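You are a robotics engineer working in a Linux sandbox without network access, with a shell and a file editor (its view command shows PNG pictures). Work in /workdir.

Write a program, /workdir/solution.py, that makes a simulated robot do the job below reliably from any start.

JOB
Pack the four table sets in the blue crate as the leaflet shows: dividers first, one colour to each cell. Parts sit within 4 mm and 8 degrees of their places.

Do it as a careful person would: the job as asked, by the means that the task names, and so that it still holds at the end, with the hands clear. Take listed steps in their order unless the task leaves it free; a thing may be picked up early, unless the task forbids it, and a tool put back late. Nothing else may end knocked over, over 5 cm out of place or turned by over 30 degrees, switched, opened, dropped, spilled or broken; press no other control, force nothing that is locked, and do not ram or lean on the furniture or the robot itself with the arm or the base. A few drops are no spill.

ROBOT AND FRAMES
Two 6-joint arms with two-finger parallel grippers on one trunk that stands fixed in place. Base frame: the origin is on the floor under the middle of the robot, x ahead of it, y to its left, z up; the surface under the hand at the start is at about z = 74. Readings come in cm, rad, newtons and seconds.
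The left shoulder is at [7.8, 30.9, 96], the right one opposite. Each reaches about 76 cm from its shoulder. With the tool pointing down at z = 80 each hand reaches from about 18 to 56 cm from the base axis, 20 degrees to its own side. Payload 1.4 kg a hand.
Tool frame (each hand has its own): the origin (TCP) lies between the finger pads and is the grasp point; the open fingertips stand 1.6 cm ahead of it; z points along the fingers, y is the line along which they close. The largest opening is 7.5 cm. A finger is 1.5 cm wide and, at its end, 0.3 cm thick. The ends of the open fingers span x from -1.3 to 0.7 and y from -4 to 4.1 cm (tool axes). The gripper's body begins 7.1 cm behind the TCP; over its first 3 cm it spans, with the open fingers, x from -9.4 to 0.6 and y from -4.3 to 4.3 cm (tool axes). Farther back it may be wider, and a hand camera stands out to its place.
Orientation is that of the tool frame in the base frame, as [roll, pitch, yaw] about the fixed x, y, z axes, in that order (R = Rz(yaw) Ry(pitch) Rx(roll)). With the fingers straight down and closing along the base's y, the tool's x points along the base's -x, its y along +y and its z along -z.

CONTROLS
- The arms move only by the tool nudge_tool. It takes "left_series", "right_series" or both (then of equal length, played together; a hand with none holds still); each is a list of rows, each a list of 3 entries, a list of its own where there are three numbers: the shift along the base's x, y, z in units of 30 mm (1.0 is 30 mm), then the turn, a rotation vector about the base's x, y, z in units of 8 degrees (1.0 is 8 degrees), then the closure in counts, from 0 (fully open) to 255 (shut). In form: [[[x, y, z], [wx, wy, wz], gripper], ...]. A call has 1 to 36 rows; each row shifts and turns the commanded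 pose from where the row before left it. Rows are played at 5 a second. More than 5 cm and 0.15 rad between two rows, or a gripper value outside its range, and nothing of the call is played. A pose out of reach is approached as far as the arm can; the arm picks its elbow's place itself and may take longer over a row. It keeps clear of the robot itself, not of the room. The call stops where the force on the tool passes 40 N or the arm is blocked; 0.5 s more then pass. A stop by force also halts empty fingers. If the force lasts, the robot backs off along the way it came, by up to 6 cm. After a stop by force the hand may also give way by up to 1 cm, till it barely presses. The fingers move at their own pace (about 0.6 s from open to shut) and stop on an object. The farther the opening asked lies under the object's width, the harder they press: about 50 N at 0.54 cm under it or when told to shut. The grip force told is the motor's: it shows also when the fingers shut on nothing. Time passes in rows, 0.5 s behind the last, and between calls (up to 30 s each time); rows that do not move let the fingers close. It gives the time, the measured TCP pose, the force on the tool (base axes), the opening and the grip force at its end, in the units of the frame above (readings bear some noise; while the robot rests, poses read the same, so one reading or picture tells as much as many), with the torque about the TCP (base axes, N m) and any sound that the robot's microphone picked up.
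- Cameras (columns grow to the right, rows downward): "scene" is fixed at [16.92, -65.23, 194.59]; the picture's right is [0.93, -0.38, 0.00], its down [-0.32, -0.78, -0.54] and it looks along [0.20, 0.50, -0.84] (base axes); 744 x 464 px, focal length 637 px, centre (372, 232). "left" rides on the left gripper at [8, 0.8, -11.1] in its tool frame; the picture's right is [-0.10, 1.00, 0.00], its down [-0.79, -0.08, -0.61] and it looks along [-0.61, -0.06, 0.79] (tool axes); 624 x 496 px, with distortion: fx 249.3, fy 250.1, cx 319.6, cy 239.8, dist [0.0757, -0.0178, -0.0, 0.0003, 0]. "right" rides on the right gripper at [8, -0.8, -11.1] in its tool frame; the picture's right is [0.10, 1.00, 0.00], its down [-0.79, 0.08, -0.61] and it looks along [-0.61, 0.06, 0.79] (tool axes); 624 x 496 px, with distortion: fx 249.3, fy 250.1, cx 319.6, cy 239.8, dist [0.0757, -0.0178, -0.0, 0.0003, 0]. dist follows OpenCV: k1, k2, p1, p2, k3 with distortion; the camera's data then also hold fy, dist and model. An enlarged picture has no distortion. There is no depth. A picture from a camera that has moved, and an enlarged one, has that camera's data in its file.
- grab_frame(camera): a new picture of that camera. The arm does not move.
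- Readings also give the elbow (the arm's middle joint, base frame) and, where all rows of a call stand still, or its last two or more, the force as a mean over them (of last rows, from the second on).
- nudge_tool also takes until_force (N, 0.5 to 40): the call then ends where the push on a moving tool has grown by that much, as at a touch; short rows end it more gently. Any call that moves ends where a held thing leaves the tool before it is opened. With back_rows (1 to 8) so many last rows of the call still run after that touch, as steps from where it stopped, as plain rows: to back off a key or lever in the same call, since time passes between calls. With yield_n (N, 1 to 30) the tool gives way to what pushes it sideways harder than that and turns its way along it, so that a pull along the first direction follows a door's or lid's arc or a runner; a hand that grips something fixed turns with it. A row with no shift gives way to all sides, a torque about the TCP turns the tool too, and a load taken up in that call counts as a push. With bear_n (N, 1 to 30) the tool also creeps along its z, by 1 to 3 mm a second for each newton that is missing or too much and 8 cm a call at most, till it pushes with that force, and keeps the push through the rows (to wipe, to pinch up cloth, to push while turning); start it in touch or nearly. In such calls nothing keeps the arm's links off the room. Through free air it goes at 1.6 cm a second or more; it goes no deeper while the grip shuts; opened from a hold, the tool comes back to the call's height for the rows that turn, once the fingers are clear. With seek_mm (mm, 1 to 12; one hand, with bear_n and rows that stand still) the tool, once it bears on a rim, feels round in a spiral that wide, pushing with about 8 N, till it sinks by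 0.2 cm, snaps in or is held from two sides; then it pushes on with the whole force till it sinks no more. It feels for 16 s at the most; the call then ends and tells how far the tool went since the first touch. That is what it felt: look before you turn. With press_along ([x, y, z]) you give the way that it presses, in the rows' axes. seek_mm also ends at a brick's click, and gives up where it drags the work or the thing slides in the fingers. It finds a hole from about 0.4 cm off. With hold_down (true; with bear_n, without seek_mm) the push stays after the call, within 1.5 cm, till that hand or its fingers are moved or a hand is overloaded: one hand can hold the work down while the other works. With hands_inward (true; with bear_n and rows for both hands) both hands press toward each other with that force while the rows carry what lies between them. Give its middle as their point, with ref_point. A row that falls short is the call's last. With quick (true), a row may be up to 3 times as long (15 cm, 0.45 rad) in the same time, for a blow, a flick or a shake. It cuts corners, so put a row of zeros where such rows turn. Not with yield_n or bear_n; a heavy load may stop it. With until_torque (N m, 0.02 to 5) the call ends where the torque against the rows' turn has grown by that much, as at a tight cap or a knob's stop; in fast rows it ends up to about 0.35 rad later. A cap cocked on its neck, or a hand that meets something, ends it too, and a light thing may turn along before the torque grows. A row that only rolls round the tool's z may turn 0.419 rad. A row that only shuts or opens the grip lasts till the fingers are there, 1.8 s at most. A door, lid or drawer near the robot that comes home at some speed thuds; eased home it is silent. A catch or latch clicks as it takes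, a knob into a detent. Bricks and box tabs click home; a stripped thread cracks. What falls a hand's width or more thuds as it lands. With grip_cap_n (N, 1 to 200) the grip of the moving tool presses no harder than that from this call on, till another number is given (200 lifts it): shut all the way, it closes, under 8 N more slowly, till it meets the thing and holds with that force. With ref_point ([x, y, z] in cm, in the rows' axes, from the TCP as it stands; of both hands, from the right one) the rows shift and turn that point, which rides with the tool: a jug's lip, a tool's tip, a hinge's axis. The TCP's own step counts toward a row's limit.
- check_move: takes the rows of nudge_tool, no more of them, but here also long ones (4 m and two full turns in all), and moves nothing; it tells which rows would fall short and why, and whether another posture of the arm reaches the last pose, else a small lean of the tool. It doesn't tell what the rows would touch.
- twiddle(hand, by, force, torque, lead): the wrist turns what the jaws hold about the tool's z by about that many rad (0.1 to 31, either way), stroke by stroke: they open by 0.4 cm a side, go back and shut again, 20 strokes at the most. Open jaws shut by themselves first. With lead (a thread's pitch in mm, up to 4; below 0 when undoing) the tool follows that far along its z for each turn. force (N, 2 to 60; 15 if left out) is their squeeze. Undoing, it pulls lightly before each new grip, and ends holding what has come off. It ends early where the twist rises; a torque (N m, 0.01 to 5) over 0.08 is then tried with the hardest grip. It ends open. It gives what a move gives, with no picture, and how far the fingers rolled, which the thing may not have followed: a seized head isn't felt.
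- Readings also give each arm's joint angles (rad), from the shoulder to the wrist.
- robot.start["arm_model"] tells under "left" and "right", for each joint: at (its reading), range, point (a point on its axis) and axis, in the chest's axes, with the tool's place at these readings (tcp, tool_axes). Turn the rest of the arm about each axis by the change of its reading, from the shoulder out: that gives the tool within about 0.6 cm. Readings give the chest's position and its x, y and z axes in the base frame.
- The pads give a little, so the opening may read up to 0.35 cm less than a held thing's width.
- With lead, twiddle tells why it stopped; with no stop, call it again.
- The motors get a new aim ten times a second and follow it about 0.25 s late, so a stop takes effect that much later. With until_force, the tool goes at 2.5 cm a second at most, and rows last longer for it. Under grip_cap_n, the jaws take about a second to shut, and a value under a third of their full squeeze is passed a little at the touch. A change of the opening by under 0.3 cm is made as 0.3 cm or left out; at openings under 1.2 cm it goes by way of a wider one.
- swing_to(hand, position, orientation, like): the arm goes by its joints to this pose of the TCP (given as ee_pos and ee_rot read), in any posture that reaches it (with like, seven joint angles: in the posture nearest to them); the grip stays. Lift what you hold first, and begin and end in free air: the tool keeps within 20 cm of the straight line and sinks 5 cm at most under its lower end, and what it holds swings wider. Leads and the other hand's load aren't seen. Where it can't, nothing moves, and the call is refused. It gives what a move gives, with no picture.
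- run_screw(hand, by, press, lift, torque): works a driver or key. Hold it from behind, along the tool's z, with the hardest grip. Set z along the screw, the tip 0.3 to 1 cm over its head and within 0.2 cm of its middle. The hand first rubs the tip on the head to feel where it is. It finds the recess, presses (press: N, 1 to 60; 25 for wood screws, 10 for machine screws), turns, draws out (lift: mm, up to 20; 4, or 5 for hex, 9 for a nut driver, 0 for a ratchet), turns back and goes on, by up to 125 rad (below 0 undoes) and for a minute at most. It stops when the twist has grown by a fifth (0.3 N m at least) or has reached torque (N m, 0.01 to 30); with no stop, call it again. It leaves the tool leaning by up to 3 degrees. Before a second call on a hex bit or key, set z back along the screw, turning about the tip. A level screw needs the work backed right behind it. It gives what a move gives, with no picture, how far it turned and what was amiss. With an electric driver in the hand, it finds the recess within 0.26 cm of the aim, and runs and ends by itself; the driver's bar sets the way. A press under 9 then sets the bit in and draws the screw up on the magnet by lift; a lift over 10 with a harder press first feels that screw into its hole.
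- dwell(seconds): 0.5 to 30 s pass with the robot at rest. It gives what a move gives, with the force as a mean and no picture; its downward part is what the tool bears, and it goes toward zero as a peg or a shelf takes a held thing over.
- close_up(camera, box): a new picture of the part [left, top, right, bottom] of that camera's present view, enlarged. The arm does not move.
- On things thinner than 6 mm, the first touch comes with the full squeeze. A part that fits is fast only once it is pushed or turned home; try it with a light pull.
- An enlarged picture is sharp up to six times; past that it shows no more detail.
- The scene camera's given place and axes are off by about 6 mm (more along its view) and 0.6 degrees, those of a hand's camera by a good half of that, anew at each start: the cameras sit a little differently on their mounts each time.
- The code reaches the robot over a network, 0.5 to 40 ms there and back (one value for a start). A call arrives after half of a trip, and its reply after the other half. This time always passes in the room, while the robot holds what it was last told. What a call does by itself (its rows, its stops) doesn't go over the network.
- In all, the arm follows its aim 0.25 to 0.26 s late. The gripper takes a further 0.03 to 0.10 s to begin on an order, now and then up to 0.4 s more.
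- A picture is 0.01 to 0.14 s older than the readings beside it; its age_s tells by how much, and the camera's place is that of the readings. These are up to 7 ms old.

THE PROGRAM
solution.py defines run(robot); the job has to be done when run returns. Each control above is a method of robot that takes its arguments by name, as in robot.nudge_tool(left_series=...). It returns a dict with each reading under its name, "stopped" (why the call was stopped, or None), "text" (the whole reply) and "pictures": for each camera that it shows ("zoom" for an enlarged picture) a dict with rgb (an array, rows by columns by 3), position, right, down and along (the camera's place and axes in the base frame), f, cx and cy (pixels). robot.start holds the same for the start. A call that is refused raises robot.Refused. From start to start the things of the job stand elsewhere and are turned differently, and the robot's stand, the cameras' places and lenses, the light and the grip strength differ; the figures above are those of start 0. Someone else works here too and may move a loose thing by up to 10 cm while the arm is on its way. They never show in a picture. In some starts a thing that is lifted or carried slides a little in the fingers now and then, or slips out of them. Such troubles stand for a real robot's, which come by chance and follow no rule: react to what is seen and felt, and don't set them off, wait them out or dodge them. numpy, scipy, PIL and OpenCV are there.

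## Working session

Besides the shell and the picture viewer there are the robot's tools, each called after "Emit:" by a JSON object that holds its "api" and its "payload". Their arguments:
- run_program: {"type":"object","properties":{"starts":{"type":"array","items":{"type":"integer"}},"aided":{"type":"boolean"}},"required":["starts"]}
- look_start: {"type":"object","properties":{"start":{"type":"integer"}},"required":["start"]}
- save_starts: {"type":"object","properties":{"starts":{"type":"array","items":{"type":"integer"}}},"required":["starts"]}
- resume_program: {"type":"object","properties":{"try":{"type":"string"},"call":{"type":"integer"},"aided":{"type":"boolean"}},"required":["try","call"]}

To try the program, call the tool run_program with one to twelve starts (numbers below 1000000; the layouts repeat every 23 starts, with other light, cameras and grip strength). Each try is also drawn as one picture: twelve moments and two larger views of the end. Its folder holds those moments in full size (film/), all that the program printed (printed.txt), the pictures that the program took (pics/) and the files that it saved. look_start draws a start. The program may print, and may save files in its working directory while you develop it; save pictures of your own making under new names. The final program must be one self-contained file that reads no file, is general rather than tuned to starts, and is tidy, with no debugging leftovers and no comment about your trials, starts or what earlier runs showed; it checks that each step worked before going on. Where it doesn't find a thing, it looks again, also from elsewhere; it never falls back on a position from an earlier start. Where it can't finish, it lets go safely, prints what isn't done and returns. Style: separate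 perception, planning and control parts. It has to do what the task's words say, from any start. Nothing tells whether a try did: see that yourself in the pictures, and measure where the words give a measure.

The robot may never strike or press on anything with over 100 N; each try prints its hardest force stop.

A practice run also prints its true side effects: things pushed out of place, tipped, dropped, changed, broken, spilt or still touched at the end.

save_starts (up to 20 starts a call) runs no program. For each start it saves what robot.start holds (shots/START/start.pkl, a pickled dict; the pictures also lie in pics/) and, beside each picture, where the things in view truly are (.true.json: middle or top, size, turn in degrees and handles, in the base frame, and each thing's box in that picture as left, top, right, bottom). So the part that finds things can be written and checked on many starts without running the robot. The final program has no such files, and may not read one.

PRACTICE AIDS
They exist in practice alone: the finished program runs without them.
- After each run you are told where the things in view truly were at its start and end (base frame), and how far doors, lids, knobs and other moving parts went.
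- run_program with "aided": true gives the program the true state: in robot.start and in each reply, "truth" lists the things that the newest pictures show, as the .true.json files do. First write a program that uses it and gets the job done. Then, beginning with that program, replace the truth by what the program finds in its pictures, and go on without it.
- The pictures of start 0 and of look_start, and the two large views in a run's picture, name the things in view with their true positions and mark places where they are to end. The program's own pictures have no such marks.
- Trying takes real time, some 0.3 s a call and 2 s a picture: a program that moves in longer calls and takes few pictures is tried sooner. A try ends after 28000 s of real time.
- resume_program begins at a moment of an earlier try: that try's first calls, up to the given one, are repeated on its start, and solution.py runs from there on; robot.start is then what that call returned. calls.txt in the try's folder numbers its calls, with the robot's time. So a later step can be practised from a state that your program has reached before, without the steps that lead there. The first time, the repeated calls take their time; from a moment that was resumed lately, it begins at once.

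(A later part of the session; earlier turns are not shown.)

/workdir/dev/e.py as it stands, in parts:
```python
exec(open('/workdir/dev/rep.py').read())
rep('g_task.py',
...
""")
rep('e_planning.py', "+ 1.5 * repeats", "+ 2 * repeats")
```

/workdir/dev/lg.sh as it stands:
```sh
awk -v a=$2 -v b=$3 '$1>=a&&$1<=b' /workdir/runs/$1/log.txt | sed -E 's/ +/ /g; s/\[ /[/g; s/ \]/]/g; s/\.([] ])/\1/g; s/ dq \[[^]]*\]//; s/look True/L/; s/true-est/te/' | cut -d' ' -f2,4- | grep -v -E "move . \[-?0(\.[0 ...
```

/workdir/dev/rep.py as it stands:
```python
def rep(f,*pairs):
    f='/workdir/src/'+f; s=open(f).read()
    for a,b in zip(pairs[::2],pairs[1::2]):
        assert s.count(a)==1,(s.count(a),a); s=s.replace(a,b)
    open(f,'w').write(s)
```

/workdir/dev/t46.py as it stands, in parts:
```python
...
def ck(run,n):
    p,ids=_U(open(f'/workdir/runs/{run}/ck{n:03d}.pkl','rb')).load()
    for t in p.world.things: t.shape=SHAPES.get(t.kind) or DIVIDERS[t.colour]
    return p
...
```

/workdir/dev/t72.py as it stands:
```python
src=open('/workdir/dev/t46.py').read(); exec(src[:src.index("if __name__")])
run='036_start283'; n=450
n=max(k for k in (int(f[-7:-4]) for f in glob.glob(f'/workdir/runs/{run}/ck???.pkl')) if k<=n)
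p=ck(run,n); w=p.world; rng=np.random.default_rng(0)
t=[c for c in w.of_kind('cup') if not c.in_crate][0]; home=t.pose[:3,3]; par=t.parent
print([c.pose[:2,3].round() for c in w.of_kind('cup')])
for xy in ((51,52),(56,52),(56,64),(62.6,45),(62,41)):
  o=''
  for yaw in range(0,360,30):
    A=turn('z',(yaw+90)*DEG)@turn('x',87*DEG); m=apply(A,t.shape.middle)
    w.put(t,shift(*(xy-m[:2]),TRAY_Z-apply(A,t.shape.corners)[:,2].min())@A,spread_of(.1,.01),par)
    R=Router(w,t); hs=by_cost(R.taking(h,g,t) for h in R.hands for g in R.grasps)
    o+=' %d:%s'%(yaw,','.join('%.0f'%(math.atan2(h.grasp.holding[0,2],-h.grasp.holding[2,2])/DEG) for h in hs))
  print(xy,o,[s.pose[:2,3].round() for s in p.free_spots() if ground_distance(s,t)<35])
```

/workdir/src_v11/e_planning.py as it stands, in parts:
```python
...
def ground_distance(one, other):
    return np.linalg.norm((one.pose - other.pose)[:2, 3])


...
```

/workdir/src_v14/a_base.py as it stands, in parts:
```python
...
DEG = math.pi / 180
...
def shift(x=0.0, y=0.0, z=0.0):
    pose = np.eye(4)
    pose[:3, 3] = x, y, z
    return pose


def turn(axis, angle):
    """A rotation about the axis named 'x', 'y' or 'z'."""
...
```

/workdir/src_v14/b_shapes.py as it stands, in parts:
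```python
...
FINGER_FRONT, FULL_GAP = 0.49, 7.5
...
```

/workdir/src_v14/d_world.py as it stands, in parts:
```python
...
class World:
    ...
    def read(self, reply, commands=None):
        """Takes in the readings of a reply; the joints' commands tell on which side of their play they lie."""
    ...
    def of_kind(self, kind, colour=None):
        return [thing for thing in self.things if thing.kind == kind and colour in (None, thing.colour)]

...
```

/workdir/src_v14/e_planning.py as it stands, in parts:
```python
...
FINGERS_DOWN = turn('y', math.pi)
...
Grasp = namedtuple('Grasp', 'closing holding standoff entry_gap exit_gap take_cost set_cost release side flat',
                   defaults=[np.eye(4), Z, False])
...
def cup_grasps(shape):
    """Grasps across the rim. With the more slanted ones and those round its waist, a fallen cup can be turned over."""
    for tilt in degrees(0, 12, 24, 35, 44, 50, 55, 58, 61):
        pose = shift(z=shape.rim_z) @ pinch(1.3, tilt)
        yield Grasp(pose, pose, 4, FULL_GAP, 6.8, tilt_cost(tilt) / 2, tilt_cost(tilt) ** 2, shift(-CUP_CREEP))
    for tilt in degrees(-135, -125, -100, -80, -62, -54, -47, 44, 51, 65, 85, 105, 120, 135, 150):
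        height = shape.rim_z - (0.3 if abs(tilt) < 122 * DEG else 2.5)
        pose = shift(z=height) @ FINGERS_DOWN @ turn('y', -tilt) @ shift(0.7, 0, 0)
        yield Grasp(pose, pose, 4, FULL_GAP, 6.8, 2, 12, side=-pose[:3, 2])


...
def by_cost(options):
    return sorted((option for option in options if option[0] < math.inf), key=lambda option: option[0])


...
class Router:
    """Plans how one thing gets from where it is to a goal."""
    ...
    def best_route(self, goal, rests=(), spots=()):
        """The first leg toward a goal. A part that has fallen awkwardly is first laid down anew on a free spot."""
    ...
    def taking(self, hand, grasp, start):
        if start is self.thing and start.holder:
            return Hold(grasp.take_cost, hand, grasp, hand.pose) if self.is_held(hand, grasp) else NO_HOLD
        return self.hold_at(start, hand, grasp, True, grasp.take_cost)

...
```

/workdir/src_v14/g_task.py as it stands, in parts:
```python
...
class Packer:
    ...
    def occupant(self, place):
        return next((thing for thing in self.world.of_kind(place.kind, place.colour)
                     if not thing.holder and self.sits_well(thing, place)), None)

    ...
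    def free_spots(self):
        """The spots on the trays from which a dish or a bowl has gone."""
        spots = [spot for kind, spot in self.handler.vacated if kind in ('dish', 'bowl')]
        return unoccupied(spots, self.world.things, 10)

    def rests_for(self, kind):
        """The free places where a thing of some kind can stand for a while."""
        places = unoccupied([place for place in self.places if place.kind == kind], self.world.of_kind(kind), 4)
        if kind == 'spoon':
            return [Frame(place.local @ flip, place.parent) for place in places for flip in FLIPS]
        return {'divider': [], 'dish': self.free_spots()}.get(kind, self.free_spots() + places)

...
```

Emit:
{"api": "run_program", "payload": {"starts": [299,300,301,303,304,306,311]}}

```text
start 299: the program ran to its end; ended at 778 s after 410 calls; force stops 0; side effects: none; picture: runs/037_start299/film.png
truly, at the start (base frame, cm): blue crate middle [44.5, 12.0, 76.3], turned -90.0 degrees; yellow divider middle [56.5, -19.0, 76.5], turned -90.0 degrees; red divider middle [59.8, -19.0, 76.5], turned -90.0 degrees; white side dish middle [33.9, 49.4, 75.6], turned -91.0 degrees; white soup bowl middle [34.5, -9.5, 76.7], turned -90.0 degrees; white tasting cup middle [56.8, 53.4, 77.2], turned -91.0 degrees; white soup spoon middle [33.0, -31.8, 80.7], turned -90.0 degrees; green side dish middle [33.7, 35.9, 75.6], turned -91.0 degrees; green soup bowl middle [34.5, -21.3, 76.7], turned -90.0 degrees; green tasting cup middle [56.7, 45.6, 77.2], turned -91.0 degrees; green soup spoon middle [38.6, -31.8, 80.7], turned -90.0 degrees; white side dish middle [46.4, 49.2, 75.6], turned -91.0 degrees; white soup bowl middle [46.7, -21.3, 76.7],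 turned -90.0 degrees; white tasting cup middle [56.5, 30.0, 77.2], turned -91.0 degrees; white soup spoon middle [44.2, -31.8, 80.7], turned -90.0 degrees; green side dish middle [46.1, 33.5, 75.6], turned 90.0 degrees
truly, at the end (base frame, cm): blue crate middle [44.5, 12.0, 76.3], turned -90.0 degrees; yellow divider middle [56.5, -19.0, 76.5], turned -90.0 degrees; red divider middle [59.8, -19.0, 76.5], turned -90.0 degrees; white side dish middle [33.9, 49.4, 75.6], turned -91.0 degrees; white soup bowl middle [38.1, 18.3, 76.7], turned -140.0 degrees; white tasting cup middle [55.0, 51.9, 77.1], turned -101.0 degrees; white soup spoon middle [33.0, -31.8, 80.7], turned -90.0 degrees; green side dish middle [33.7, 35.9, 75.6], turned -91.0 degrees; green soup bowl middle [51.0, 18.5, 76.7], turned -42.0 degrees; green tasting cup middle [50.8, 18.5, 78.0], turned -137.0 degrees; green soup spoon middle [38.6, -31.8, 80.7], turned -90.0 degrees; white side dish middle [46.4, 49.2, 75.6], turned -90.0 degrees; white soup bowl middle [50.9, 5.6, 76.7], turned -2.0 degrees; white tasting cup middle [38.2, 18.4, 78.0], turned -92.0 degrees; white soup spoon middle [44.2, -31.8, 80.7], turned -90.0 degrees; green side dish middle [46.1, 33.5, 75.6], turned 90.0 degrees
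Setback: the held thing left the tool.
Setback: the held thing left the tool.
Setback: the held thing left the tool.
Setback: no white cup is within reach.
Setback: no white cup is within reach.
Setback: no white cup is within reach.
Setback: no white cup is within reach.
Setback: no white cup is within reach.
Setback: no white cup is within reach.
Setback: no white cup is within reach.
Not packed: yellow divider, red divider, green dish, white dish, white dish, green dish, white cup, green spoon, white spoon, white spoon, green spoon.
real 1117 s cpu 100

start 300: the program ran to its end; ended at 689 s after 374 calls; force stops 0; side effects: none; picture: runs/037_start300/film.png
truly, at the start (base frame, cm): blue crate middle [44.5, 27.0, 76.3], turned -90.0 degrees; yellow divider middle [56.5, -4.0, 76.5], turned -90.0 degrees; red divider middle [59.8, -4.0, 76.5], turned -90.0 degrees; white side dish middle [34.7, 64.2, 75.6], turned -90.0 degrees; white soup bowl middle [34.5, 5.5, 76.7], turned -90.0 degrees; white tasting cup middle [57.5, 68.5, 77.2], turned -90.0 degrees; white soup spoon middle [33.0, -16.8, 80.7], turned -90.0 degrees; green side dish middle [34.7, 50.7, 75.6], turned -90.0 degrees; green soup bowl middle [34.5, -6.3, 76.7], turned -90.0 degrees; green tasting cup middle [57.5, 60.7, 77.2], turned -90.0 degrees; green soup spoon middle [38.6, -16.8, 80.7], turned -90.0 degrees; white side dish middle [47.2, 64.2, 75.6], turned -90.0 degrees; white soup bowl middle [46.7, -6.3, 76.7], turned -90.0 degrees; white tasting cup middle [57.5, 45.1, 77.2], turned -90.0 degrees; white soup spoon middle [44.2, -16.8, 80.7], turned -90.0 degrees; green side dish middle [47.2, 50.7, 75.6], turned -90.0 degrees
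truly, at the end (base frame, cm): blue crate middle [44.5, 27.0, 76.3], turned -90.0 degrees; yellow divider middle [56.5, -4.0, 76.5], turned -90.0 degrees; red divider middle [59.8, -4.0, 76.5], turned -90.0 degrees; white side dish middle [34.7, 64.2, 75.6], turned -90.0 degrees; white soup bowl middle [38.0, 33.6, 76.7], turned -136.0 degrees; white tasting cup middle [38.0, 33.5, 78.0], turned -25.0 degrees; white soup spoon middle [33.1, -16.8, 80.7], turned -90.0 degrees; green side dish middle [34.7, 50.7, 75.6], turned -90.0 degrees; green soup bowl middle [38.0, 20.6, 76.7], turned -92.0 degrees; green tasting cup middle [37.9, 20.5, 78.0], turned -56.0 degrees; green soup spoon middle [38.7, -16.8, 80.7], turned -90.0 degrees; white side dish middle [47.1, 64.2, 75.6], turned -90.0 degrees; white soup bowl middle [50.8, 20.7, 76.7], turned -93.0 degrees; white tasting cup middle [50.8, 20.7, 78.0], turned -118.0 degrees; white soup spoon middle [44.3, -16.8, 80.7], turned -90.0 degrees; green side dish middle [47.1, 50.7, 75.6], turned -90.0 degrees
Setback: the held thing left the tool.
Setback: the held thing left the tool.
Setback: the held thing left the tool.
Not packed: yellow divider, red divider, green dish, white dish, white dish, green dish, green spoon, white spoon, white spoon, green spoon.
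real 965 s cpu 57

start 301: the program ran to its end; ended at 1191 s after 605 calls; force stops 0; side effects: none; picture: runs/037_start301/film.png
truly, at the start (base frame, cm): blue crate middle [51.2, 6.9, 76.3], turned -90.0 degrees; yellow divider middle [60.9, -25.5, 76.5], turned -91.0 degrees; red divider middle [64.2, -25.5, 76.5], turned -91.0 degrees; white side dish middle [39.7, 44.2, 75.6], turned -90.0 degrees; white soup bowl middle [39.0, -15.8, 76.7], turned -91.0 degrees; white tasting cup middle [62.5, 48.5, 77.2], turned -90.0 degrees; white soup spoon middle [37.3, -38.0, 80.7], turned -91.0 degrees; green side dish middle [39.7, 30.7, 75.6], turned -90.0 degrees; green soup bowl middle [38.9, -27.6, 76.7], turned -91.0 degrees; green tasting cup middle [62.5, 40.7, 77.2], turned -90.0 degrees; green soup spoon middle [42.9, -38.1, 80.7], turned -91.0 degrees; white side dish middle [52.2, 44.2, 75.6], turned -90.0 degrees; white soup bowl middle [51.1, -27.7, 76.7], turned -91.0 degrees; white tasting cup middle [62.5, 25.1, 77.2], turned -90.0 degrees; white soup spoon middle [48.5, -38.1, 80.7], turned -91.0 degrees; green side dish middle [52.1, 28.1, 75.6], turned 179.0 degrees
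truly, at the end (base frame, cm): blue crate middle [51.2, 6.9, 76.3], turned -90.0 degrees; yellow divider middle [60.9, -25.5, 76.5], turned -91.0 degrees; red divider middle [64.2, -25.5, 76.5], turned -91.0 degrees; white side dish middle [39.7, 44.2, 75.6], turned -90.0 degrees; white soup bowl middle [44.7, 13.3, 76.7], turned 43.0 degrees; white tasting cup middle [44.8, 13.5, 78.0], turned 11.0 degrees; white soup spoon middle [37.3, -38.0, 80.7], turned -91.0 degrees; green side dish middle [39.7, 30.7, 75.6], turned -90.0 degrees; green soup bowl middle [57.5, 13.5, 76.7], turned -44.0 degrees; green tasting cup middle [57.4, 13.5, 78.0], turned -135.0 degrees; green soup spoon middle [42.9, -38.1, 80.7], turned -91.0 degrees; white side dish middle [52.2, 44.2, 75.6], turned -90.0 degrees; white soup bowl middle [57.6, 0.4, 76.7], turned 26.0 degrees; white tasting cup middle [57.6, 0.4, 78.0], turned 168.0 degrees; white soup spoon middle [48.5, -38.1, 80.7], turned -91.0 degrees; green side dish middle [52.2, 28.2, 75.6], turned -177.0 degrees
Setback: the right camera does not show the crate where it should be.
Setback: the left hand has met something.
Setback: the held thing left the tool.
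Setback: the held thing left the tool.
Setback: the held thing left the tool.
Setback: no white cup is within reach.
Setback: no white cup is within reach.
Setback: no white cup is within reach.
Not packed: yellow divider, red divider, green dish, white dish, white dish, green dish, green spoon, white spoon, white spoon, green spoon.
real 1685 s cpu 160

start 303: the program ran to its end; ended at 728 s after 386 calls; force stops 0; side effects: none; picture: runs/037_start303/film.png
truly, at the start (base frame, cm): blue crate middle [48.9, 22.3, 76.3], turned -90.0 degrees; yellow divider middle [62.0, -9.1, 76.5], turned -89.0 degrees; red divider middle [65.3, -9.1, 76.5], turned -89.0 degrees; white side dish middle [39.7, 59.2, 75.6], turned -90.0 degrees; white soup bowl middle [39.8, -0.1, 76.7], turned -89.0 degrees; white tasting cup middle [62.5, 63.5, 77.2], turned -90.0 degrees; white soup spoon middle [38.8, -22.5, 80.7], turned -89.0 degrees; green side dish middle [39.7, 45.7, 75.6], turned -90.0 degrees; green soup bowl middle [40.1, -11.9, 76.7], turned -89.0 degrees; green tasting cup middle [62.5, 55.7, 77.2], turned -90.0 degrees; green soup spoon middle [44.4, -22.3, 80.7], turned -89.0 degrees; white side dish middle [52.2, 59.2, 75.6], turned -90.0 degrees; white soup bowl middle [52.3, -11.7, 76.7], turned -89.0 degrees; white tasting cup middle [62.5, 40.1, 77.2], turned -90.0 degrees; white soup spoon middle [50.0, -22.2, 80.7], turned -89.0 degrees; green side dish middle [52.2, 45.7, 75.6], turned -90.0 degrees
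truly, at the end (base frame, cm): blue crate middle [48.9, 22.3, 76.3], turned -90.0 degrees; yellow divider middle [62.0, -9.2, 76.5], turned -89.0 degrees; red divider middle [65.3, -9.1, 76.5], turned -89.0 degrees; white side dish middle [39.7, 59.2, 75.6], turned -90.0 degrees; white soup bowl middle [42.4, 28.7, 76.7], turned 4.0 degrees; white tasting cup middle [42.3, 28.6, 78.0], turned -90.0 degrees; white soup spoon middle [38.8, -22.5, 80.7], turned -89.0 degrees; green side dish middle [39.7, 45.7, 75.6], turned -90.0 degrees; green soup bowl middle [55.3, 28.7, 76.7], turned -48.0 degrees; green tasting cup middle [57.2, 53.3, 77.1], turned -53.0 degrees; green soup spoon middle [44.4, -22.3, 80.7], turned -89.0 degrees; white side dish middle [52.2, 59.3, 75.6], turned -90.0 degrees; white soup bowl middle [55.5, 15.9, 76.7], turned -87.0 degrees; white tasting cup middle [55.3, 15.9, 78.0], turned -28.0 degrees; white soup spoon middle [50.0, -22.2, 80.7], turned -89.0 degrees; green side dish middle [52.0, 45.7, 75.6], turned -91.0 degrees
Setback: the held thing left the tool.
Setback: the held thing left the tool.
Setback: the held thing left the tool.
Setback: no green cup is within reach.
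Setback: no green cup is within reach.
Setback: no green cup is within reach.
Setback: no green cup is within reach.
Setback: no green cup is within reach.
Setback: no green cup is within reach.
Setback: no green cup is within reach.
Setback: no green cup is within reach.
Not packed: yellow divider, red divider, green dish, white dish, white dish, green dish, green cup, green spoon, white spoon, white spoon, green spoon.
real 1012 s cpu 97

start 304: the program ran to its end; ended at 765 s after 396 calls; force stops 0; side effects: none; picture: runs/037_start304/film.png
truly, at the start (base frame, cm): blue crate middle [49.5, 22.0, 76.3], turned -90.0 degrees; yellow divider middle [60.8, -10.1, 76.5], turned -91.0 degrees; red divider middle [64.1, -10.2, 76.5], turned -91.0 degrees; white side dish middle [39.7, 59.2, 75.6], turned -90.0 degrees; white soup bowl middle [39.0, -0.1, 76.7], turned -91.0 degrees; white tasting cup middle [62.5, 63.5, 77.2], turned -90.0 degrees; white soup spoon middle [37.0, -22.4, 80.7], turned -91.0 degrees; green side dish middle [39.7, 45.7, 75.6], turned -90.0 degrees; green soup bowl middle [38.7, -11.9, 76.7], turned -91.0 degrees; green tasting cup middle [62.5, 55.7, 77.2], turned -90.0 degrees; green soup spoon middle [42.6, -22.5, 80.7], turned -91.0 degrees; white side dish middle [52.2, 59.2, 75.6], turned -90.0 degrees; white soup bowl middle [50.9, -12.2, 76.7], turned -91.0 degrees; white tasting cup middle [62.5, 40.1, 77.2], turned -90.0 degrees; white soup spoon middle [48.2, -22.6, 80.7], turned -91.0 degrees; green side dish middle [52.2, 45.7, 75.6], turned -90.0 degrees
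truly, at the end (base frame, cm): blue crate middle [49.5, 22.0, 76.3], turned -90.0 degrees; yellow divider middle [60.8, -10.1, 76.5], turned -91.0 degrees; red divider middle [64.1, -10.2, 76.5], turned -91.0 degrees; white side dish middle [39.7, 59.2, 75.6], turned -90.0 degrees; white soup bowl middle [43.0, 28.4, 76.7], turned 2.0 degrees; white tasting cup middle [43.1, 28.5, 78.0], turned -116.0 degrees; white soup spoon middle [37.0, -22.4, 80.7], turned -91.0 degrees; green side dish middle [39.7, 45.7, 75.6], turned -90.0 degrees; green soup bowl middle [55.9, 28.7, 76.7], turned -49.0 degrees; green tasting cup middle [42.8, 15.5, 78.0], turned -106.0 degrees; green soup spoon middle [42.6, -22.5, 80.7], turned -91.0 degrees; white side dish middle [52.2, 59.4, 75.6], turned -89.0 degrees; white soup bowl middle [56.2, 15.6, 76.7], turned -75.0 degrees; white tasting cup middle [55.9, 15.5, 78.0], turned -90.0 degrees; white soup spoon middle [48.2, -22.6, 80.7], turned -91.0 degrees; green side dish middle [52.1, 45.5, 75.6], turned -91.0 degrees
Setback: the green bowl is not where it was.
Setback: the held thing left the tool.
Setback: the held thing left the tool.
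Setback: the held thing left the tool.
Setback: no green cup is within reach.
Not packed: yellow divider, red divider, green dish, white dish, white dish, green dish, green spoon, white spoon, white spoon, green spoon.
real 1038 s cpu 69

start 306: the program ran to its end; ended at 717 s after 374 calls; force stops 0; side effects: none; picture: runs/037_start306/film.png
truly, at the start (base frame, cm): blue crate middle [49.5, 27.0, 76.3], turned -90.0 degrees; yellow divider middle [61.6, -3.9, 76.5], turned -91.0 degrees; red divider middle [64.9, -3.9, 76.5], turned -91.0 degrees; white side dish middle [39.7, 64.2, 75.6], turned -90.0 degrees; white soup bowl middle [39.6, 5.8, 76.7], turned -91.0 degrees; white tasting cup middle [62.5, 68.5, 77.2], turned -90.0 degrees; white soup spoon middle [38.0, -16.4, 80.7], turned -91.0 degrees; green side dish middle [39.7, 50.7, 75.6], turned -90.0 degrees; green soup bowl middle [39.5, -6.0, 76.7], turned -91.0 degrees; green tasting cup middle [62.5, 60.7, 77.2], turned -90.0 degrees; green soup spoon middle [43.6, -16.5, 80.7], turned -91.0 degrees; white side dish middle [52.2, 64.2, 75.6], turned -90.0 degrees; white soup bowl middle [51.7, -6.1, 76.7], turned -91.0 degrees; white tasting cup middle [62.5, 45.1, 77.2], turned -90.0 degrees; white soup spoon middle [49.2, -16.5, 80.7], turned -91.0 degrees; green side dish middle [52.2, 50.7, 75.6], turned -90.0 degrees
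truly, at the end (base frame, cm): blue crate middle [49.5, 27.0, 76.3], turned -90.0 degrees; yellow divider middle [61.6, -3.9, 76.5], turned -91.0 degrees; red divider middle [64.9, -3.9, 76.5], turned -91.0 degrees; white side dish middle [39.7, 64.2, 75.6], turned -90.0 degrees; white soup bowl middle [55.9, 20.5, 76.7], turned -78.0 degrees; white tasting cup middle [43.1, 33.6, 78.0], turned 3.0 degrees; white soup spoon middle [38.0, -16.4, 80.7], turned -91.0 degrees; green side dish middle [39.7, 50.7, 75.6], turned -90.0 degrees; green soup bowl middle [43.0, 20.6, 76.7], turned -95.0 degrees; green tasting cup middle [58.7, 56.8, 77.0], turned -39.0 degrees; green soup spoon middle [43.6, -16.5, 80.7], turned -91.0 degrees; white side dish middle [52.1, 64.2, 75.6], turned -90.0 degrees; white soup bowl middle [43.0, 33.4, 76.7], turned -14.0 degrees; white tasting cup middle [55.8, 20.4, 78.0], turned -30.0 degrees; white soup spoon middle [49.2, -16.5, 80.7], turned -91.0 degrees; green side dish middle [52.2, 50.7, 75.6], turned -91.0 degrees
Setback: the held thing left the tool.
Setback: the held thing left the tool.
Setback: the held thing left the tool.
Setback: no green cup is within reach.
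Setback: no green cup is within reach.
Setback: no green cup is within reach.
Setback: no green cup is within reach.
Setback: no green cup is within reach.
Setback: no green cup is within reach.
Setback: no green cup is within reach.
Not packed: yellow divider, red divider, green dish, white dish, white dish, green dish, green cup, green spoon, white spoon, white spoon, green spoon.
real 1010 s cpu 94

start 311: the program ran to its end; ended at 742 s after 402 calls; force stops 0; side effects: none; picture: runs/037_start311/film.png
truly, at the start (base frame, cm): blue crate middle [44.5, 17.0, 76.3], turned -90.0 degrees; yellow divider middle [57.1, -14.8, 76.5], turned -92.0 degrees; red divider middle [60.4, -14.9, 76.5], turned -92.0 degrees; white side dish middle [33.3, 54.0, 75.6], turned -89.0 degrees; white soup bowl middle [35.4, -4.4, 76.7], turned -92.0 degrees; white tasting cup middle [56.1, 58.6, 77.2], turned -89.0 degrees; white soup spoon middle [33.1, -26.7, 80.7], turned -92.0 degrees; green side dish middle [31.6, 40.1, 75.6], turned -35.0 degrees; green soup bowl middle [35.0, -16.2, 76.7], turned -92.0 degrees; green tasting cup middle [56.2, 50.8, 77.2], turned -89.0 degrees; green soup spoon middle [38.7, -26.9, 80.7], turned -92.0 degrees; white side dish middle [45.8, 54.1, 75.6], turned -89.0 degrees; white soup bowl middle [47.2, -16.7, 76.7], turned -92.0 degrees; white tasting cup middle [56.4, 35.2, 77.2], turned -89.0 degrees; white soup spoon middle [44.3, -27.1, 80.7], turned -92.0 degrees; green side dish middle [46.0, 40.6, 75.6], turned -89.0 degrees
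truly, at the end (base frame, cm): blue crate middle [44.5, 17.0, 76.3], turned -90.0 degrees; yellow divider middle [57.1, -14.8, 76.5], turned -92.0 degrees; red divider middle [60.4, -14.9, 76.5], turned -92.0 degrees; white side dish middle [33.3, 54.0, 75.6], turned -89.0 degrees; white soup bowl middle [38.1, 23.5, 76.7], turned -141.0 degrees; white tasting cup middle [38.2, 23.4, 78.0], turned 118.0 degrees; white soup spoon middle [33.1, -26.7, 80.7], turned -92.0 degrees; green side dish middle [31.6, 40.1, 75.6], turned -35.0 degrees; green soup bowl middle [51.1, 23.7, 76.7], turned -52.0 degrees; green tasting cup middle [36.7, 45.9, 77.1], turned 177.0 degrees; green soup spoon middle [38.7, -26.9, 80.7], turned -92.0 degrees; white side dish middle [45.8, 54.1, 75.6], turned -89.0 degrees; white soup bowl middle [50.9, 10.7, 76.7], turned 11.0 degrees; white tasting cup middle [50.8, 10.6, 78.0], turned -119.0 degrees; white soup spoon middle [44.3, -27.1, 80.7], turned -92.0 degrees; green side dish middle [46.0, 40.8, 75.6], turned -94.0 degrees
Setback: the held thing left the tool.
Setback: the held thing left the tool.
Setback: the held thing left the tool.
Setback: no green cup is within reach.
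Setback: no green cup is within reach.
Setback: no green cup is within reach.
Setback: no green cup is within reach.
Setback: no green cup is within reach.
Setback: no green cup is within reach.
Setback: no green cup is within reach.
Not packed: yellow divider, red divider, green dish, white dish, white dish, green dish, green cup, green spoon, white spoon, white spoon, green spoon.
real 1111 s cpu 94
```

```bash
cd /workdir; for r in 299 301 303 304 306 311; do echo == $r; grep -E "PICK .cup|PLACED .cup|DROPP|SETBACK|FOUND" runs/037_start$r/log.txt | grep -v "held thing" | cut -c1-135 | tail -n +2 | awk '/no .* cup is within/{c++} c<3' | head -24; done
```

```text
== 299
 154  280.9 PICK wcup7 left cost 0.4 [56.99 53.13 74.37] off -0.4 tilt 35 lean 0 elbow 1.29
 165  301.4 TEXT DROPPING wcup7 0.5
 181  327.6 FOUND 19 wcup18 [53.1 50.1 76. ]  MISSING {}
 182  339.1 PICK wcup0 left cost 0.3 [56.65 29.84 74.42] off -0.5 tilt 24 lean 0 elbow 1.40
 192  358.8 TEXT DROPPING wcup0 0.32
 208  388.0 FOUND 19 wcup19 [53.3 29.  74.4]  MISSING {}
 209  398.9 PICK gcup10 left cost 0.3 [56.88 37.6  74.42] off -0.5 tilt 24 lean -0 elbow 1.35
 219  416.6 TEXT DROPPING gcup10 0.65
 235  443.3 FOUND 19 gcup20 [49.8 32.4 77.1]  MISSING {}
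 236  456.0 PICK gcup20 left cost 3.4 [49.83 32.45 77.12] off -0.5 tilt 47 lean -14 elbow 2.30
 264  500.6 PLACED gcup20 [1.4 2.2 0. ] tilt 1.1 misfit 0.61 stag [ 0.6 -1.8] 
 265  507.7 PICK gcup20 left cost 0.4 [38.34 18.5  75.23] off -0.6 tilt 0 lean 1 elbow 1.81
 287  542.2 PLACED gcup20 [-0.6  1.4 -0.3] tilt 0.6 misfit 0.32 stag [0.9 0.9] 
 287  542.2 PICK gcup8 left cost 0.3 [56.96 45.35 74.41] off -0.5 tilt 24 lean -0 elbow 1.05
 312  585.3 PLACED gcup8 [-0.5 -0.4  0.3] tilt 0.2 misfit 0.16 stag [ 0.8 -0.5] 
 312  585.3 PICK wcup19 left cost 0.0 [53.24 28.92 74.4 ] off -0.5 tilt 12 lean 0 elbow 1.24
 335  618.4 PLACED wcup19 [ 1.7 -1.2 -0.1] tilt 0.1 misfit 0.51 stag [ 0.7 -1.8] 
 335  618.4 SETBACK no white cup is within reach
 347  640.7 FOUND 19 wcup21 [53.2 50.2 75.9]  MISSING {}
 347  640.7 SETBACK no white cup is within reach
 357  662.9 FOUND 19 wcup22 [53.4 50.2 75.6]  MISSING {}
== 301
  87  148.0 FOUND 18 wdis0 [39.8 44.2 74.4] wdis1 [52.3 44.3 74.4] gdis2 [39.8 30.7 74.4] wcup3 [62.7 48.7 74.4] gdis4 [52.2 28.  74.4]
  94  169.2 FOUND 19 wspo17 [ 37.  -38.   74.4]  MISSING {}
 122  227.0 SETBACK the left hand has met something
 228  409.4 PICK wcup3 left cost 0.7 [62.69 48.68 74.4 ] off -0.3 tilt 44 lean 0 elbow 1.17
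 239  432.2 TEXT DROPPING wcup3 0.87
 255  459.8 FOUND 18 MISSING {('cup', 'white'): 1}
 262  475.2 FOUND 19 wcup18 [53.4 43.6 76.1]  MISSING {}
 263  486.8 PICK wcup18 left cost 1.9 [53.39 43.63 76.06] off -0.6 tilt 0 lean 10 elbow 2.20
 286  520.9 PLACED wcup18 [ 0.3  1.2 -0.1] tilt 0.0 misfit 0.32 stag [-0.6 -0.6] 
 286  520.9 PICK gcup12 left cost 0.6 [62.59 33.01 74.43] off -0.4 tilt 35 lean -0 elbow 1.19
 295  539.0 TEXT DROPPING gcup12 0.7
 311  565.7 FOUND 19 gcup19 [55.7 28.5 76.6]  MISSING {}
 312  577.7 PICK gcup19 left cost 2.4 [55.73 28.54 76.63] off -0.4 tilt 54 lean -19 elbow 1.68
 339  630.2 PLACED gcup19 [2.3 0.2 0.1] tilt 1.0 misfit 0.52 stag [0. 0.] 
 340  636.0 PICK gcup19 right cost 0.0 [ 39.4  -15.72  74.4 ] off -0.5 tilt 12 lean 1 elbow 1.97
 361  668.6 PLACED gcup19 [-0.3 -1.6 -0.5] tilt 0.4 misfit 0.38 stag [-0.4 -0.5] 
 362  673.8 PICK wcup8 left cost 0.4 [62.6  25.27 74.41] off -0.4 tilt 35 lean 0 elbow 1.18
 372  694.0 TEXT DROPPING wcup8 0.81
 388  725.4 FOUND 19 wcup20 [69.1 28.1 81. ]  MISSING {}
 389  737.9 PICK gcup10 left cost 0.4 [62.62 40.85 74.42] off -0.4 tilt 35 lean -0 elbow 1.09
 412  772.7 PLACED gcup10 [-3.3  1.8 -0. ] tilt 0.6 misfit 0.86 stag [-1.2  1.6] 
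 412  772.7 SETBACK no white cup is within reach
 424  797.9 FOUND 18 MISSING {('cup', 'white'): 1}
 432  820.5 FOUND 18 MISSING {('cup', 'white'): 1}
== 303
  51  107.1 FOUND 19 gspo17 [ 55.6 -22.6  74.4]  MISSING {}
 159  292.8 PICK wcup10 left cost 1.9 [62.54 63.39 74.39] off -0.1 tilt 50 lean 0 elbow 0.94
 168  311.1 TEXT DROPPING wcup10 0.91
 184  337.9 FOUND 19 wcup18 [52.7 57.8 75. ]  MISSING {}
 185  350.5 PICK gcup13 left cost 0.7 [62.65 55.7  74.42] off -0.3 tilt 44 lean -0 elbow 1.05
 195  371.6 TEXT DROPPING gcup13 0.67
 211  402.2 FOUND 19 gcup19 [56.8 50.6 75.3]  MISSING {}
 212  413.3 PICK wcup8 left cost 0.4 [62.63 40.09 74.43] off -0.4 tilt 35 lean -0 elbow 1.18
 222  433.6 TEXT DROPPING wcup8 0.59
 238  459.6 FOUND 19 wcup20 [56.4 38.1 74.9]  MISSING {}
 239  470.0 PICK wcup20 left cost 0.1 [56.42 38.08 74.89] off -0.5 tilt 24 lean -16 elbow 1.15
 262  505.3 PLACED wcup20 [-0.8  0.1  0.1] tilt 0.3 misfit 0.24 stag [1.5 0. ] 
 262  505.3 PICK gcup9 left cost 1.7 [62.77 47.8  74.42] off -0.4 tilt 35 lean -0 elbow 1.02
 287  544.8 PLACED gcup9 [ 0.2 -2.6 -0.1] tilt 1.0 misfit 0.64 stag [-0.1 -1.7] 
 288  548.3 PICK wcup18 left cost 0.1 [52.71 58.11 74.92] off -0.5 tilt 24 lean 0 elbow 1.10
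 309  578.1 PLACED wcup18 [-1.5 -1.8 -0.2] tilt 0.4 misfit 0.56 stag [-0.4 -0.8] 
 309  578.1 SETBACK no green cup is within reach
 321  600.5 FOUND 19 gcup21 [56.2 51.  75.3]  MISSING {}
 321  600.5 SETBACK no green cup is within reach
 331  618.9 FOUND 19 gcup22 [55.9 51.1 75.6]  MISSING {}
== 304
 131  246.8 SETBACK the green bowl is not where it was
 143  276.2 FOUND 19 gbow18 [55.4 -1.4 74.4]  MISSING {}
 170  324.6 PICK wcup8 left cost 1.5 [62.86 63.32 74.37] off -0.1 tilt 50 lean -0 elbow 1.05
 179  342.7 TEXT DROPPING wcup8 0.91
 195  369.9 FOUND 19 wcup19 [53.5 57.9 76.4]  MISSING {}
 196  380.2 PICK wcup19 left cost 3.6 [53.51 57.9  76.4 ] off -0.1 tilt 50 lean -14 elbow 0.99
 223  428.4 PLACED wcup19 [-1.4 -1.3  0.1] tilt 0.9 misfit 0.50 stag [0. 0.] 
 224  437.0 PICK wcup19 left cost 0.0 [39.1  -0.19 74.43] off -0.5 tilt 12 lean -0 elbow 1.51
 248  475.9 PLACED wcup19 [ 1.2 -1.2  0.1] tilt 1.2 misfit 0.29 stag [ 0.1 -1.7] 
 249  482.1 PICK gcup16 left cost 0.7 [62.94 55.6  74.42] off -0.3 tilt 44 lean -0 elbow 1.16
 261  503.1 TEXT DROPPING gcup16 0.65
 277  531.0 FOUND 19 gcup20 [55.8 52.3 74.4]  MISSING {}
 278  543.4 PICK gcup15 left cost 0.7 [62.86 47.85 74.45] off -0.4 tilt 35 lean -0 elbow 1.12
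 290  566.7 TEXT DROPPING gcup15 0.81
 306  594.1 FOUND 19 gcup21 [53.1 44.8 82.5]  MISSING {}
 307  605.3 PICK wcup14 left cost 0.4 [62.84 40.11 74.45] off -0.4 tilt 35 lean -0 elbow 1.30
 327  635.6 PLACED wcup14 [0.3 0.1 0.2] tilt 0.7 misfit 0.09 stag [2.3 0.1] 
 328  638.9 PICK gcup20 left cost 0.1 [55.89 52.37 74.47] off -0.5 tilt 24 lean 0 elbow 1.17
 355  678.5 PLACED gcup20 [-1.5  0.3  0.2] tilt 0.7 misfit 0.46 stag [-1.1 -0.1] 
 355  678.5 SETBACK no green cup is within reach
 367  703.6 FOUND 19 gcup22 [53.4 44.8 74.9]  MISSING {}
 368  714.9 PICK gcup22 left cost 0.1 [53.43 44.81 74.87] off -0.5 tilt 24 lean -0 elbow 1.19
 390  750.3 PLACED gcup22 [-0.4  2.7  0.1] tilt 0.2 misfit 0.67 stag [0.3 2.1] 
== 306
 131  233.0 PICK wcup15 left cost 4.0 [62.46 68.63 74.39] off 0.1 tilt 55 lean -0 elbow 0.88
 141  253.1 TEXT DROPPING wcup15 0.71
 157  281.5 FOUND 19 wcup18 [55.1 66.3 77. ]  MISSING {}
 158  293.0 PICK wcup18 left cost 2.7 [55.11 66.25 77.04] off -0.4 tilt 54 lean 17 elbow 1.19
 182  329.5 PLACED wcup18 [-0.9 -1.6 -0.2] tilt 0.4 misfit 0.52 stag [0. 0.] 
 184  340.0 PICK wcup18 left cost 0.0 [39.42  5.94 74.4 ] off -0.5 tilt 12 lean 0 elbow 1.63
 209  378.0 PLACED wcup18 [ 0.2  0.6 -0.2] tilt 0.6 misfit 0.23 stag [-0.2 -0.6] 
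 209  378.0 PICK gcup9 left cost 1.8 [62.48 60.86 74.43] off -0.3 tilt 44 lean -0 elbow 0.90
 219  397.7 TEXT DROPPING gcup9 0.94
 235  428.3 FOUND 19 gcup19 [56.9 54.8 76.8]  MISSING {}
 236  439.1 PICK gcup8 left cost 1.3 [62.54 53.02 74.44] off -0.3 tilt 44 lean -0 elbow 0.99
 245  457.8 TEXT DROPPING gcup8 0.52
 261  484.2 FOUND 19 gcup20 [52.4 49.8 75. ]  MISSING {}
 262  495.0 PICK wcup0 left cost 0.4 [62.52 45.32 74.4 ] off -0.4 tilt 35 lean 0 elbow 1.15
 287  536.7 PLACED wcup0 [-1.2 -1.3 -0.1] tilt 0.2 misfit 0.42 stag [-0.1 -0.8] 
 287  536.7 PICK gcup20 left cost 0.1 [52.6  49.91 74.96] off -0.5 tilt 24 lean -0 elbow 1.23
 307  567.4 PLACED gcup20 [1.2 1.1 0.2] tilt 0.7 misfit 0.46 stag [-0.6  0.6] 
 307  567.4 SETBACK no green cup is within reach
 319  592.9 FOUND 19 gcup21 [57.  54.8 76.6]  MISSING {}
 319  592.9 SETBACK no green cup is within reach
 329  614.9 FOUND 19 gcup22 [56.8 54.7 76.9]  MISSING {}
== 311
 149  262.8 PICK wcup10 left cost 0.4 [56.08 58.79 74.4 ] off -0.4 tilt 35 lean -0 elbow 1.13
 160  285.6 TEXT DROPPING wcup10 0.85
 176  311.7 FOUND 19 wcup18 [45.5 53.2 76.2]  MISSING {}
 177  323.3 PICK wcup18 left cost 3.6 [45.5  53.25 76.19] off 0.1 tilt 55 lean -9 elbow 1.06
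 203  366.9 PLACED wcup18 [0.2 0.3 0. ] tilt 0.6 misfit 0.08 stag [0. 0.] 
 204  375.1 PICK wcup18 left cost 0.0 [35.63 -4.33 74.41] off -0.5 tilt 12 lean 0 elbow 1.41
 226  410.3 PLACED wcup18 [ 2.1 -0.4 -0.2] tilt 0.2 misfit 0.52 stag [0.7 0.2] 
 227  415.4 PICK gcup9 left cost 0.5 [56.27 50.65 74.4 ] off -0.5 tilt 24 lean 0 elbow 1.05
 240  439.2 TEXT DROPPING gcup9 0.98
 256  466.1 FOUND 19 gcup19 [36.3 45.7 81.2]  MISSING {}
 257  476.9 PICK gcup3 left cost 0.1 [56.38 42.85 74.41] off -0.5 tilt 24 lean 0 elbow 1.18
 266  494.8 TEXT DROPPING gcup3 0.51
 282  519.4 FOUND 19 gcup20 [50.7 39.  76.7]  MISSING {}
 283  529.9 PICK gcup20 left cost 0.4 [50.68 39.01 76.7 ] off -0.4 tilt 35 lean 4 elbow 1.27
 309  569.5 PLACED gcup20 [-0.7  0.  -0.1] tilt 0.6 misfit 0.20 stag [ 0.9 -0.1] 
 309  569.5 PICK wcup0 left cost 0.1 [56.42 35.09 74.41] off -0.5 tilt 24 lean 0 elbow 1.36
 335  607.0 PLACED wcup0 [-1.3  0.6  0.1] tilt 0.0 misfit 0.36 stag [-0.7  1.5] 
 335  607.0 SETBACK no green cup is within reach
 347  630.7 FOUND 19 gcup21 [38.8 43.6 76.9]  MISSING {}
 347  630.7 SETBACK no green cup is within reach
 357  649.9 FOUND 19 gcup22 [38.8 43.9 76.6]  MISSING {}
```

```bash
cd /workdir; cat > /tmp/e8.py <<'E'
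exec(open('/workdir/dev/rep.py').read())
rep('e_planning.py','''        pose = shift(z=height) @ FINGERS_DOWN @ turn('y', -tilt) @ shift(0.7, 0, 0)
        yield Grasp(pose, pose, 4, FULL_GAP, 6.8, 2, 12, side=-pose[:3, 2])
''','''        for pads, gap, cost in ((shift(0.7, 0, 0), FULL_GAP, 2), (shift(0.3, 0, -0.8), 6.8, 5)):
            pose = shift(z=height) @ FINGERS_DOWN @ turn('y', -tilt) @ pads
            yield Grasp(pose, pose, 4, gap, 6.8, cost, 12, side=-pose[:3, 2])
''')
E
python3 /tmp/e8.py; python3 dev/t72.py | cut -c1-420; cat > dev/t73.py <<'E'
src=open('/workdir/dev/t46.py').read(); exec(src[:src.index("if __name__")])
for run,n in (('037_start299',335),('037_start303',309),('037_start306',307),('037_start311',335)):
    p=ck(run,n); w=p.world
    t=[c for c in w.of_kind('cup') if not c.in_crate][0]
    R=Router(w,t); hs=by_cost(R.taking(h,g,t) for h in R.hands for g in R.grasps)
    goal=next(q for q in p.steps[4] if q.colour==t.colour and not p.occupant(q))
    r=R.best_route(goal,p.rests_for('cup'),p.free_spots())
    print(run,t.middle,t.pose[:3,2],['%.0f/%.0f'%(math.atan2(h.grasp.holding[0,2],-h.grasp.holding[2,2])/DEG,h.cost) for h in hs],r.cost,[round(ground_distance(s,t)) for s in p.free_spots()])
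    w.things=[x for x in w.things if x.kind!='dish']
    R=Router(w,t); hs=by_cost(R.taking(h,g,t) for h in R.hands for g in R.grasps)
    print('   without dishes',['%.0f/%.0f'%(math.atan2(h.grasp.holding[0,2],-h.grasp.holding[2,2])/DEG,h.cost) for h in hs])
E
python3 dev/t73.py
```

```text
[array([63., 45.]), array([63., 69.]), array([63., 53.]), array([63., 61.])]
(51, 52)  0:105,120,135,105,120,135 30:105,120,135,105,120,135 60:105,120,105,120,85 90:105,85,120,85,105,120,65 120:-80,85,65,105,-62,-100,55,51,-54,58,61,-47,120,-100,-80,65,85,105,51,-62,120,-54,-47 150:50,-80,-62,-54,-47,55,44,58,-100,61,51,65,44,-100,-80,-62,-54,-47,51,44,65 180:-80,-62,-54,-47,-80,-62,-54,-47,-100 210:-80,-62,-54,-47,-80,-62,-54,-47 240:-80,-62,-80,-62,-54,-100,-47,-100 270:-62,-80,-100,85,-54,
(56, 52)  0:135,135,120 30:135,135,120 60: 90:85,105,120 120:65,85,51,-80,55,105,58,-62,65,85,105,-62,-80,-54,120,51,-47,-100 150:-62,-54,-47,-80,50,55,44,51,-80,-62,-54,-47,-100,58,51,65,44 180:-62,-54,-47,-80,-62,-54,-47,-80 210:-62,-54,-47,-62,-54,-47,-80 240:-62,-80,-62,-80,-54 270:85,-47,-80,-62,65,-62,-80,-100,-47,-54,85,65 300:-125,135 330:135,135 [array([52., 64.]), array([40., 64.]), array([40., 51.])]
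(56, 64)  0:135,135,120 30:135,135 60:135,120 90:120,105 120:85,-100,-80,105,-62,-54 150:65,55,51,58,-47,-54,51,65,-62,-80,-62,85,85 180:-47,-54,-62,-62,-54,-47,-80 210:-54,-47,-62,-54,-47,-62 240:-47,-54,-62,-62,-54,-47 270:-80,-62,-54,-47 300:-100,-80,120 330:135,120,105,-125,-100,-100 [array([40., 64.]), array([40., 51.]), array([52., 51.])]
(62.6, 45)  0:135,120 30: 60:120 90:105,120,-80 120:-62,-54,105,-80,-80 150:-62,-54,-47 180:-62,-54,-47 210:-62,-54 240:-62,-62,-80,-54 270:-80,-62 300:135 330:135 [array([52., 64.]), array([40., 64.]), array([40., 51.]), array([52., 51.])]
(62, 41)  0:120 30:120 60:105,120 90:105,105,85,-80,120,-80 120:65,-47,85 150: 180: 210: 240: 270: 300: 330: [array([52., 64.]), array([40., 64.]), array([40., 51.]), array([52., 51.])]
037_start299 [55.   51.52 77.17] [0.76 0.49 0.43] ['105/2', '85/3', '105/5', '85/7'] inf [74, 72, 63, 60]
   without dishes ['105/2', '85/3', '120/5', '105/5', '120/6', '85/7']
037_start303 [58.47 52.16 77.06] [0.65 0.57 0.51] ['105/3', '85/5', '105/5', '85/7'] inf [62, 65, 53, 51]
   without dishes ['105/2', '85/3', '105/5', '85/6']
037_start306 [58.78 57.   77.02] [0.65 0.75 0.09] ['120/3', '120/5', '135/7'] inf [49, 52, 61, 63]
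   without dishes ['120/3', '135/4', '135/5', '120/5']
037_start311 [36.69 45.9  79.14] [-0.05 -0.06 -1.  ] ['150/2', '-135/2', '-125/3', '-135/5', '-125/5', '150/5', '135/5', '135/7'] inf [64, 62, 51, 52]
   without dishes ['-135/2', '135/2', '150/2', '-125/2', '-135/5', '-125/5', '135/5', '150/5']
```

```bash
cd /workdir; sh dev/lg.sh 037_start301 18 44 170 | grep -v "  move"; sh dev/lg.sh 037_start301 94 140 170
```

```text
18 look None l:113/125
19 move l [9.85 5.46 2.76] miss [1.1 -0.8 -1.6] F [-10 1 -4] 7.51
20 look None l:66/72
21 move l [-10.63 2.26 -2.88] miss [-0.8 0.1 -2.3] F [6 -1 0] 7.51
22 look None l:52/63
23 move l [9.11 11.28 5.18] miss [0.7 -1.1 -1.2] F [-10 -2 -4] 7.51
24 look None l:0/0
25 look None s:65/69
26 move l [-33.49 8.07 3.02] miss [-0.2 -0.4 -1.1] F [4 2 3] 7.51
27 move r [31.09 56.03 -3.96] miss [3.7 2.8 -0.3] F [-12 -7 -4] 7.51
28 look None r:105/105
29 move r [0.79 -6.81 -2.18] miss [-0.5 1.3 -2.3] F [10 2 -1] 7.51
30 look None r:122/122
31 move r [-3.29 -0.14 1.49] miss [0.3 -0.6 -0.3] F [-10 -3 -3] 7.51
32 look None r:112/113
33 look None s:71/78
34 SETBACK the right camera does not show the crate where it should be
42 move r [-28.78 -49.47 5.41] miss [-0.4 0.1 -1.6] F [3 -4 3] 7.51
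94 look None s:0/0
94 FOUND 19 wspo17 [37 -38 74.4] MISSING {}
95 move l [15.64 -21.53 -5.56] miss [0.1 0.8 -0] F [0 0 3] 7.51
95 PICK gbow7 right cost 0.0 [39.19 -27.54 74.31] off -0.7 tilt 15 lean -14 elbow 1.94
97 move r [-4.48 29.34 -12.95] miss [-1.5 -0.4 -0.3] F [0 -1 2] 1.89
98 L r:27/27,62/63 | d [0.2 0.5 0.2 -0 -0 0] 
99 move r [0.17 -0.84 -3.26] miss [1.2 0.2 0.5] F [-1 2 3] 1.89
100 L r:42/44,59/60 | d [-0.3 0.4 0 -0 0 0] 
102 move r [-0.23 -0.08 -0.45] miss [-0.2 0.3 -0.4] F [0 1 3] 1.89
103 grip 0 -> 0.51 49.8
104 move r [-0.02 -0.05 6.5] miss [0 0.4 -2.5] F [-1 0 -5] 0.51
104 PUT gbow7 [-6.47 6.47 0.4] cost 0.0 elbow 1.22
105 move r [3.23 33.89 1.46] miss [-2 -1.7 -5.4] F [-5 -8 0] 0.51
106 L r:48/48,53/55 | d [-0.7 3.2 -1.3 1 -0.2 0.4] 
107 move r [0.17 0.79 -5.11] miss [-2.6 -2.4 -2.9] F [1 1 2] 0.51
110 L s:118/118,32/32 l:113/119,62/62 r:49/49,53/56 | d [0.1 -0.1 -0.2 0.2 0 -0] 
111 move r [0.37 0.4 0.18] miss [-2.4 -2.6 -1.2] F [-2 -3 1] 0.51
113 move r [-0.12 -0.16 -0.7] miss [-0.3 0.3 -0.4] F [2 2 3] 0.51
114 grip 1.5 -> 1.51 0.1
115 move r [-0.81 -0.91 4.52] miss [0.1 -0.3 -0.5] F [7 7 -1] 1.51
117 L l:135/139,72/72 r:60/60,66/66 | d [1 -1 -0.3 -0.2 0.3 0] 
117 PLACED gbow7 [0 1.5 -0.3] tilt 0.3 misfit 0.38 stag [0 0] 
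118 move r [17.87 -27.23 12.16] miss [0.2 -1.4 1.1] F [-1 1 -4] 7.51
118 PICK gbow7 left cost 0.0 [44.95 13.51 74.43] off 0.7 tilt 15 lean 14 elbow 1.57
120 move l [5.59 -21.32 -12.39] miss [-1.2 0.4 1.3] F [-7 6 0] 1.92
121 L l:114/114,63/63 | d [0 0.1 -0 -0 -0 0] 
122 move l [0.75 0.42 -3.44] miss [-6.6 -0.5 10.4] F [-4 -1 8] 1.92
122 SETBACK the left hand has met something
125 move l [-0.97 -1.05 6.28] miss [-0.6 0.4 0.5] F [0 1 -4] 1.92
126 PICK gbow7 left cost 0.0 [44.96 13.5 74.41] off 0.5 tilt 24 lean 14 elbow 1.62
128 move l [3.5 -1.24 -4.1] miss [-1.2 -0.5 0.9] F [0 0 3] 1.92
129 L l:126/128,68/68 | d [-0.2 -0.3 -0 -0 -0 0] 
130 move l [0.39 1.12 -3.72] miss [-0.3 -0.3 -0.4] F [0 -2 3] 1.92
131 L l:107/109,63/63 | d [0.2 -0.3 -0 -0 0 0] 
133 move l [-0.15 0.1 -0.43] miss [-1.3 0.5 -2.5] F [0 2 3] 1.92
134 grip 0 -> 0.49 50.4
135 move l [0.1 0.03 6.44] miss [-1.1 1.6 -3] F [-1 1 -5] 0.49
135 PUT gbow7 [6.47 6.47 0.4] cost 0.2 elbow 1.34
136 move l [10.8 5.01 0.3] miss [-3.7 1.6 -4.6] F [-8 1 -2] 0.49
137 L l:106/107,58/60 | d [-0.7 1.2 -1.5 0.6 1.5 -0.5] 
138 move l [0.12 -0.44 -5.26] miss [-3.9 1.2 -2.7] F [2 0 2] 0.49
```

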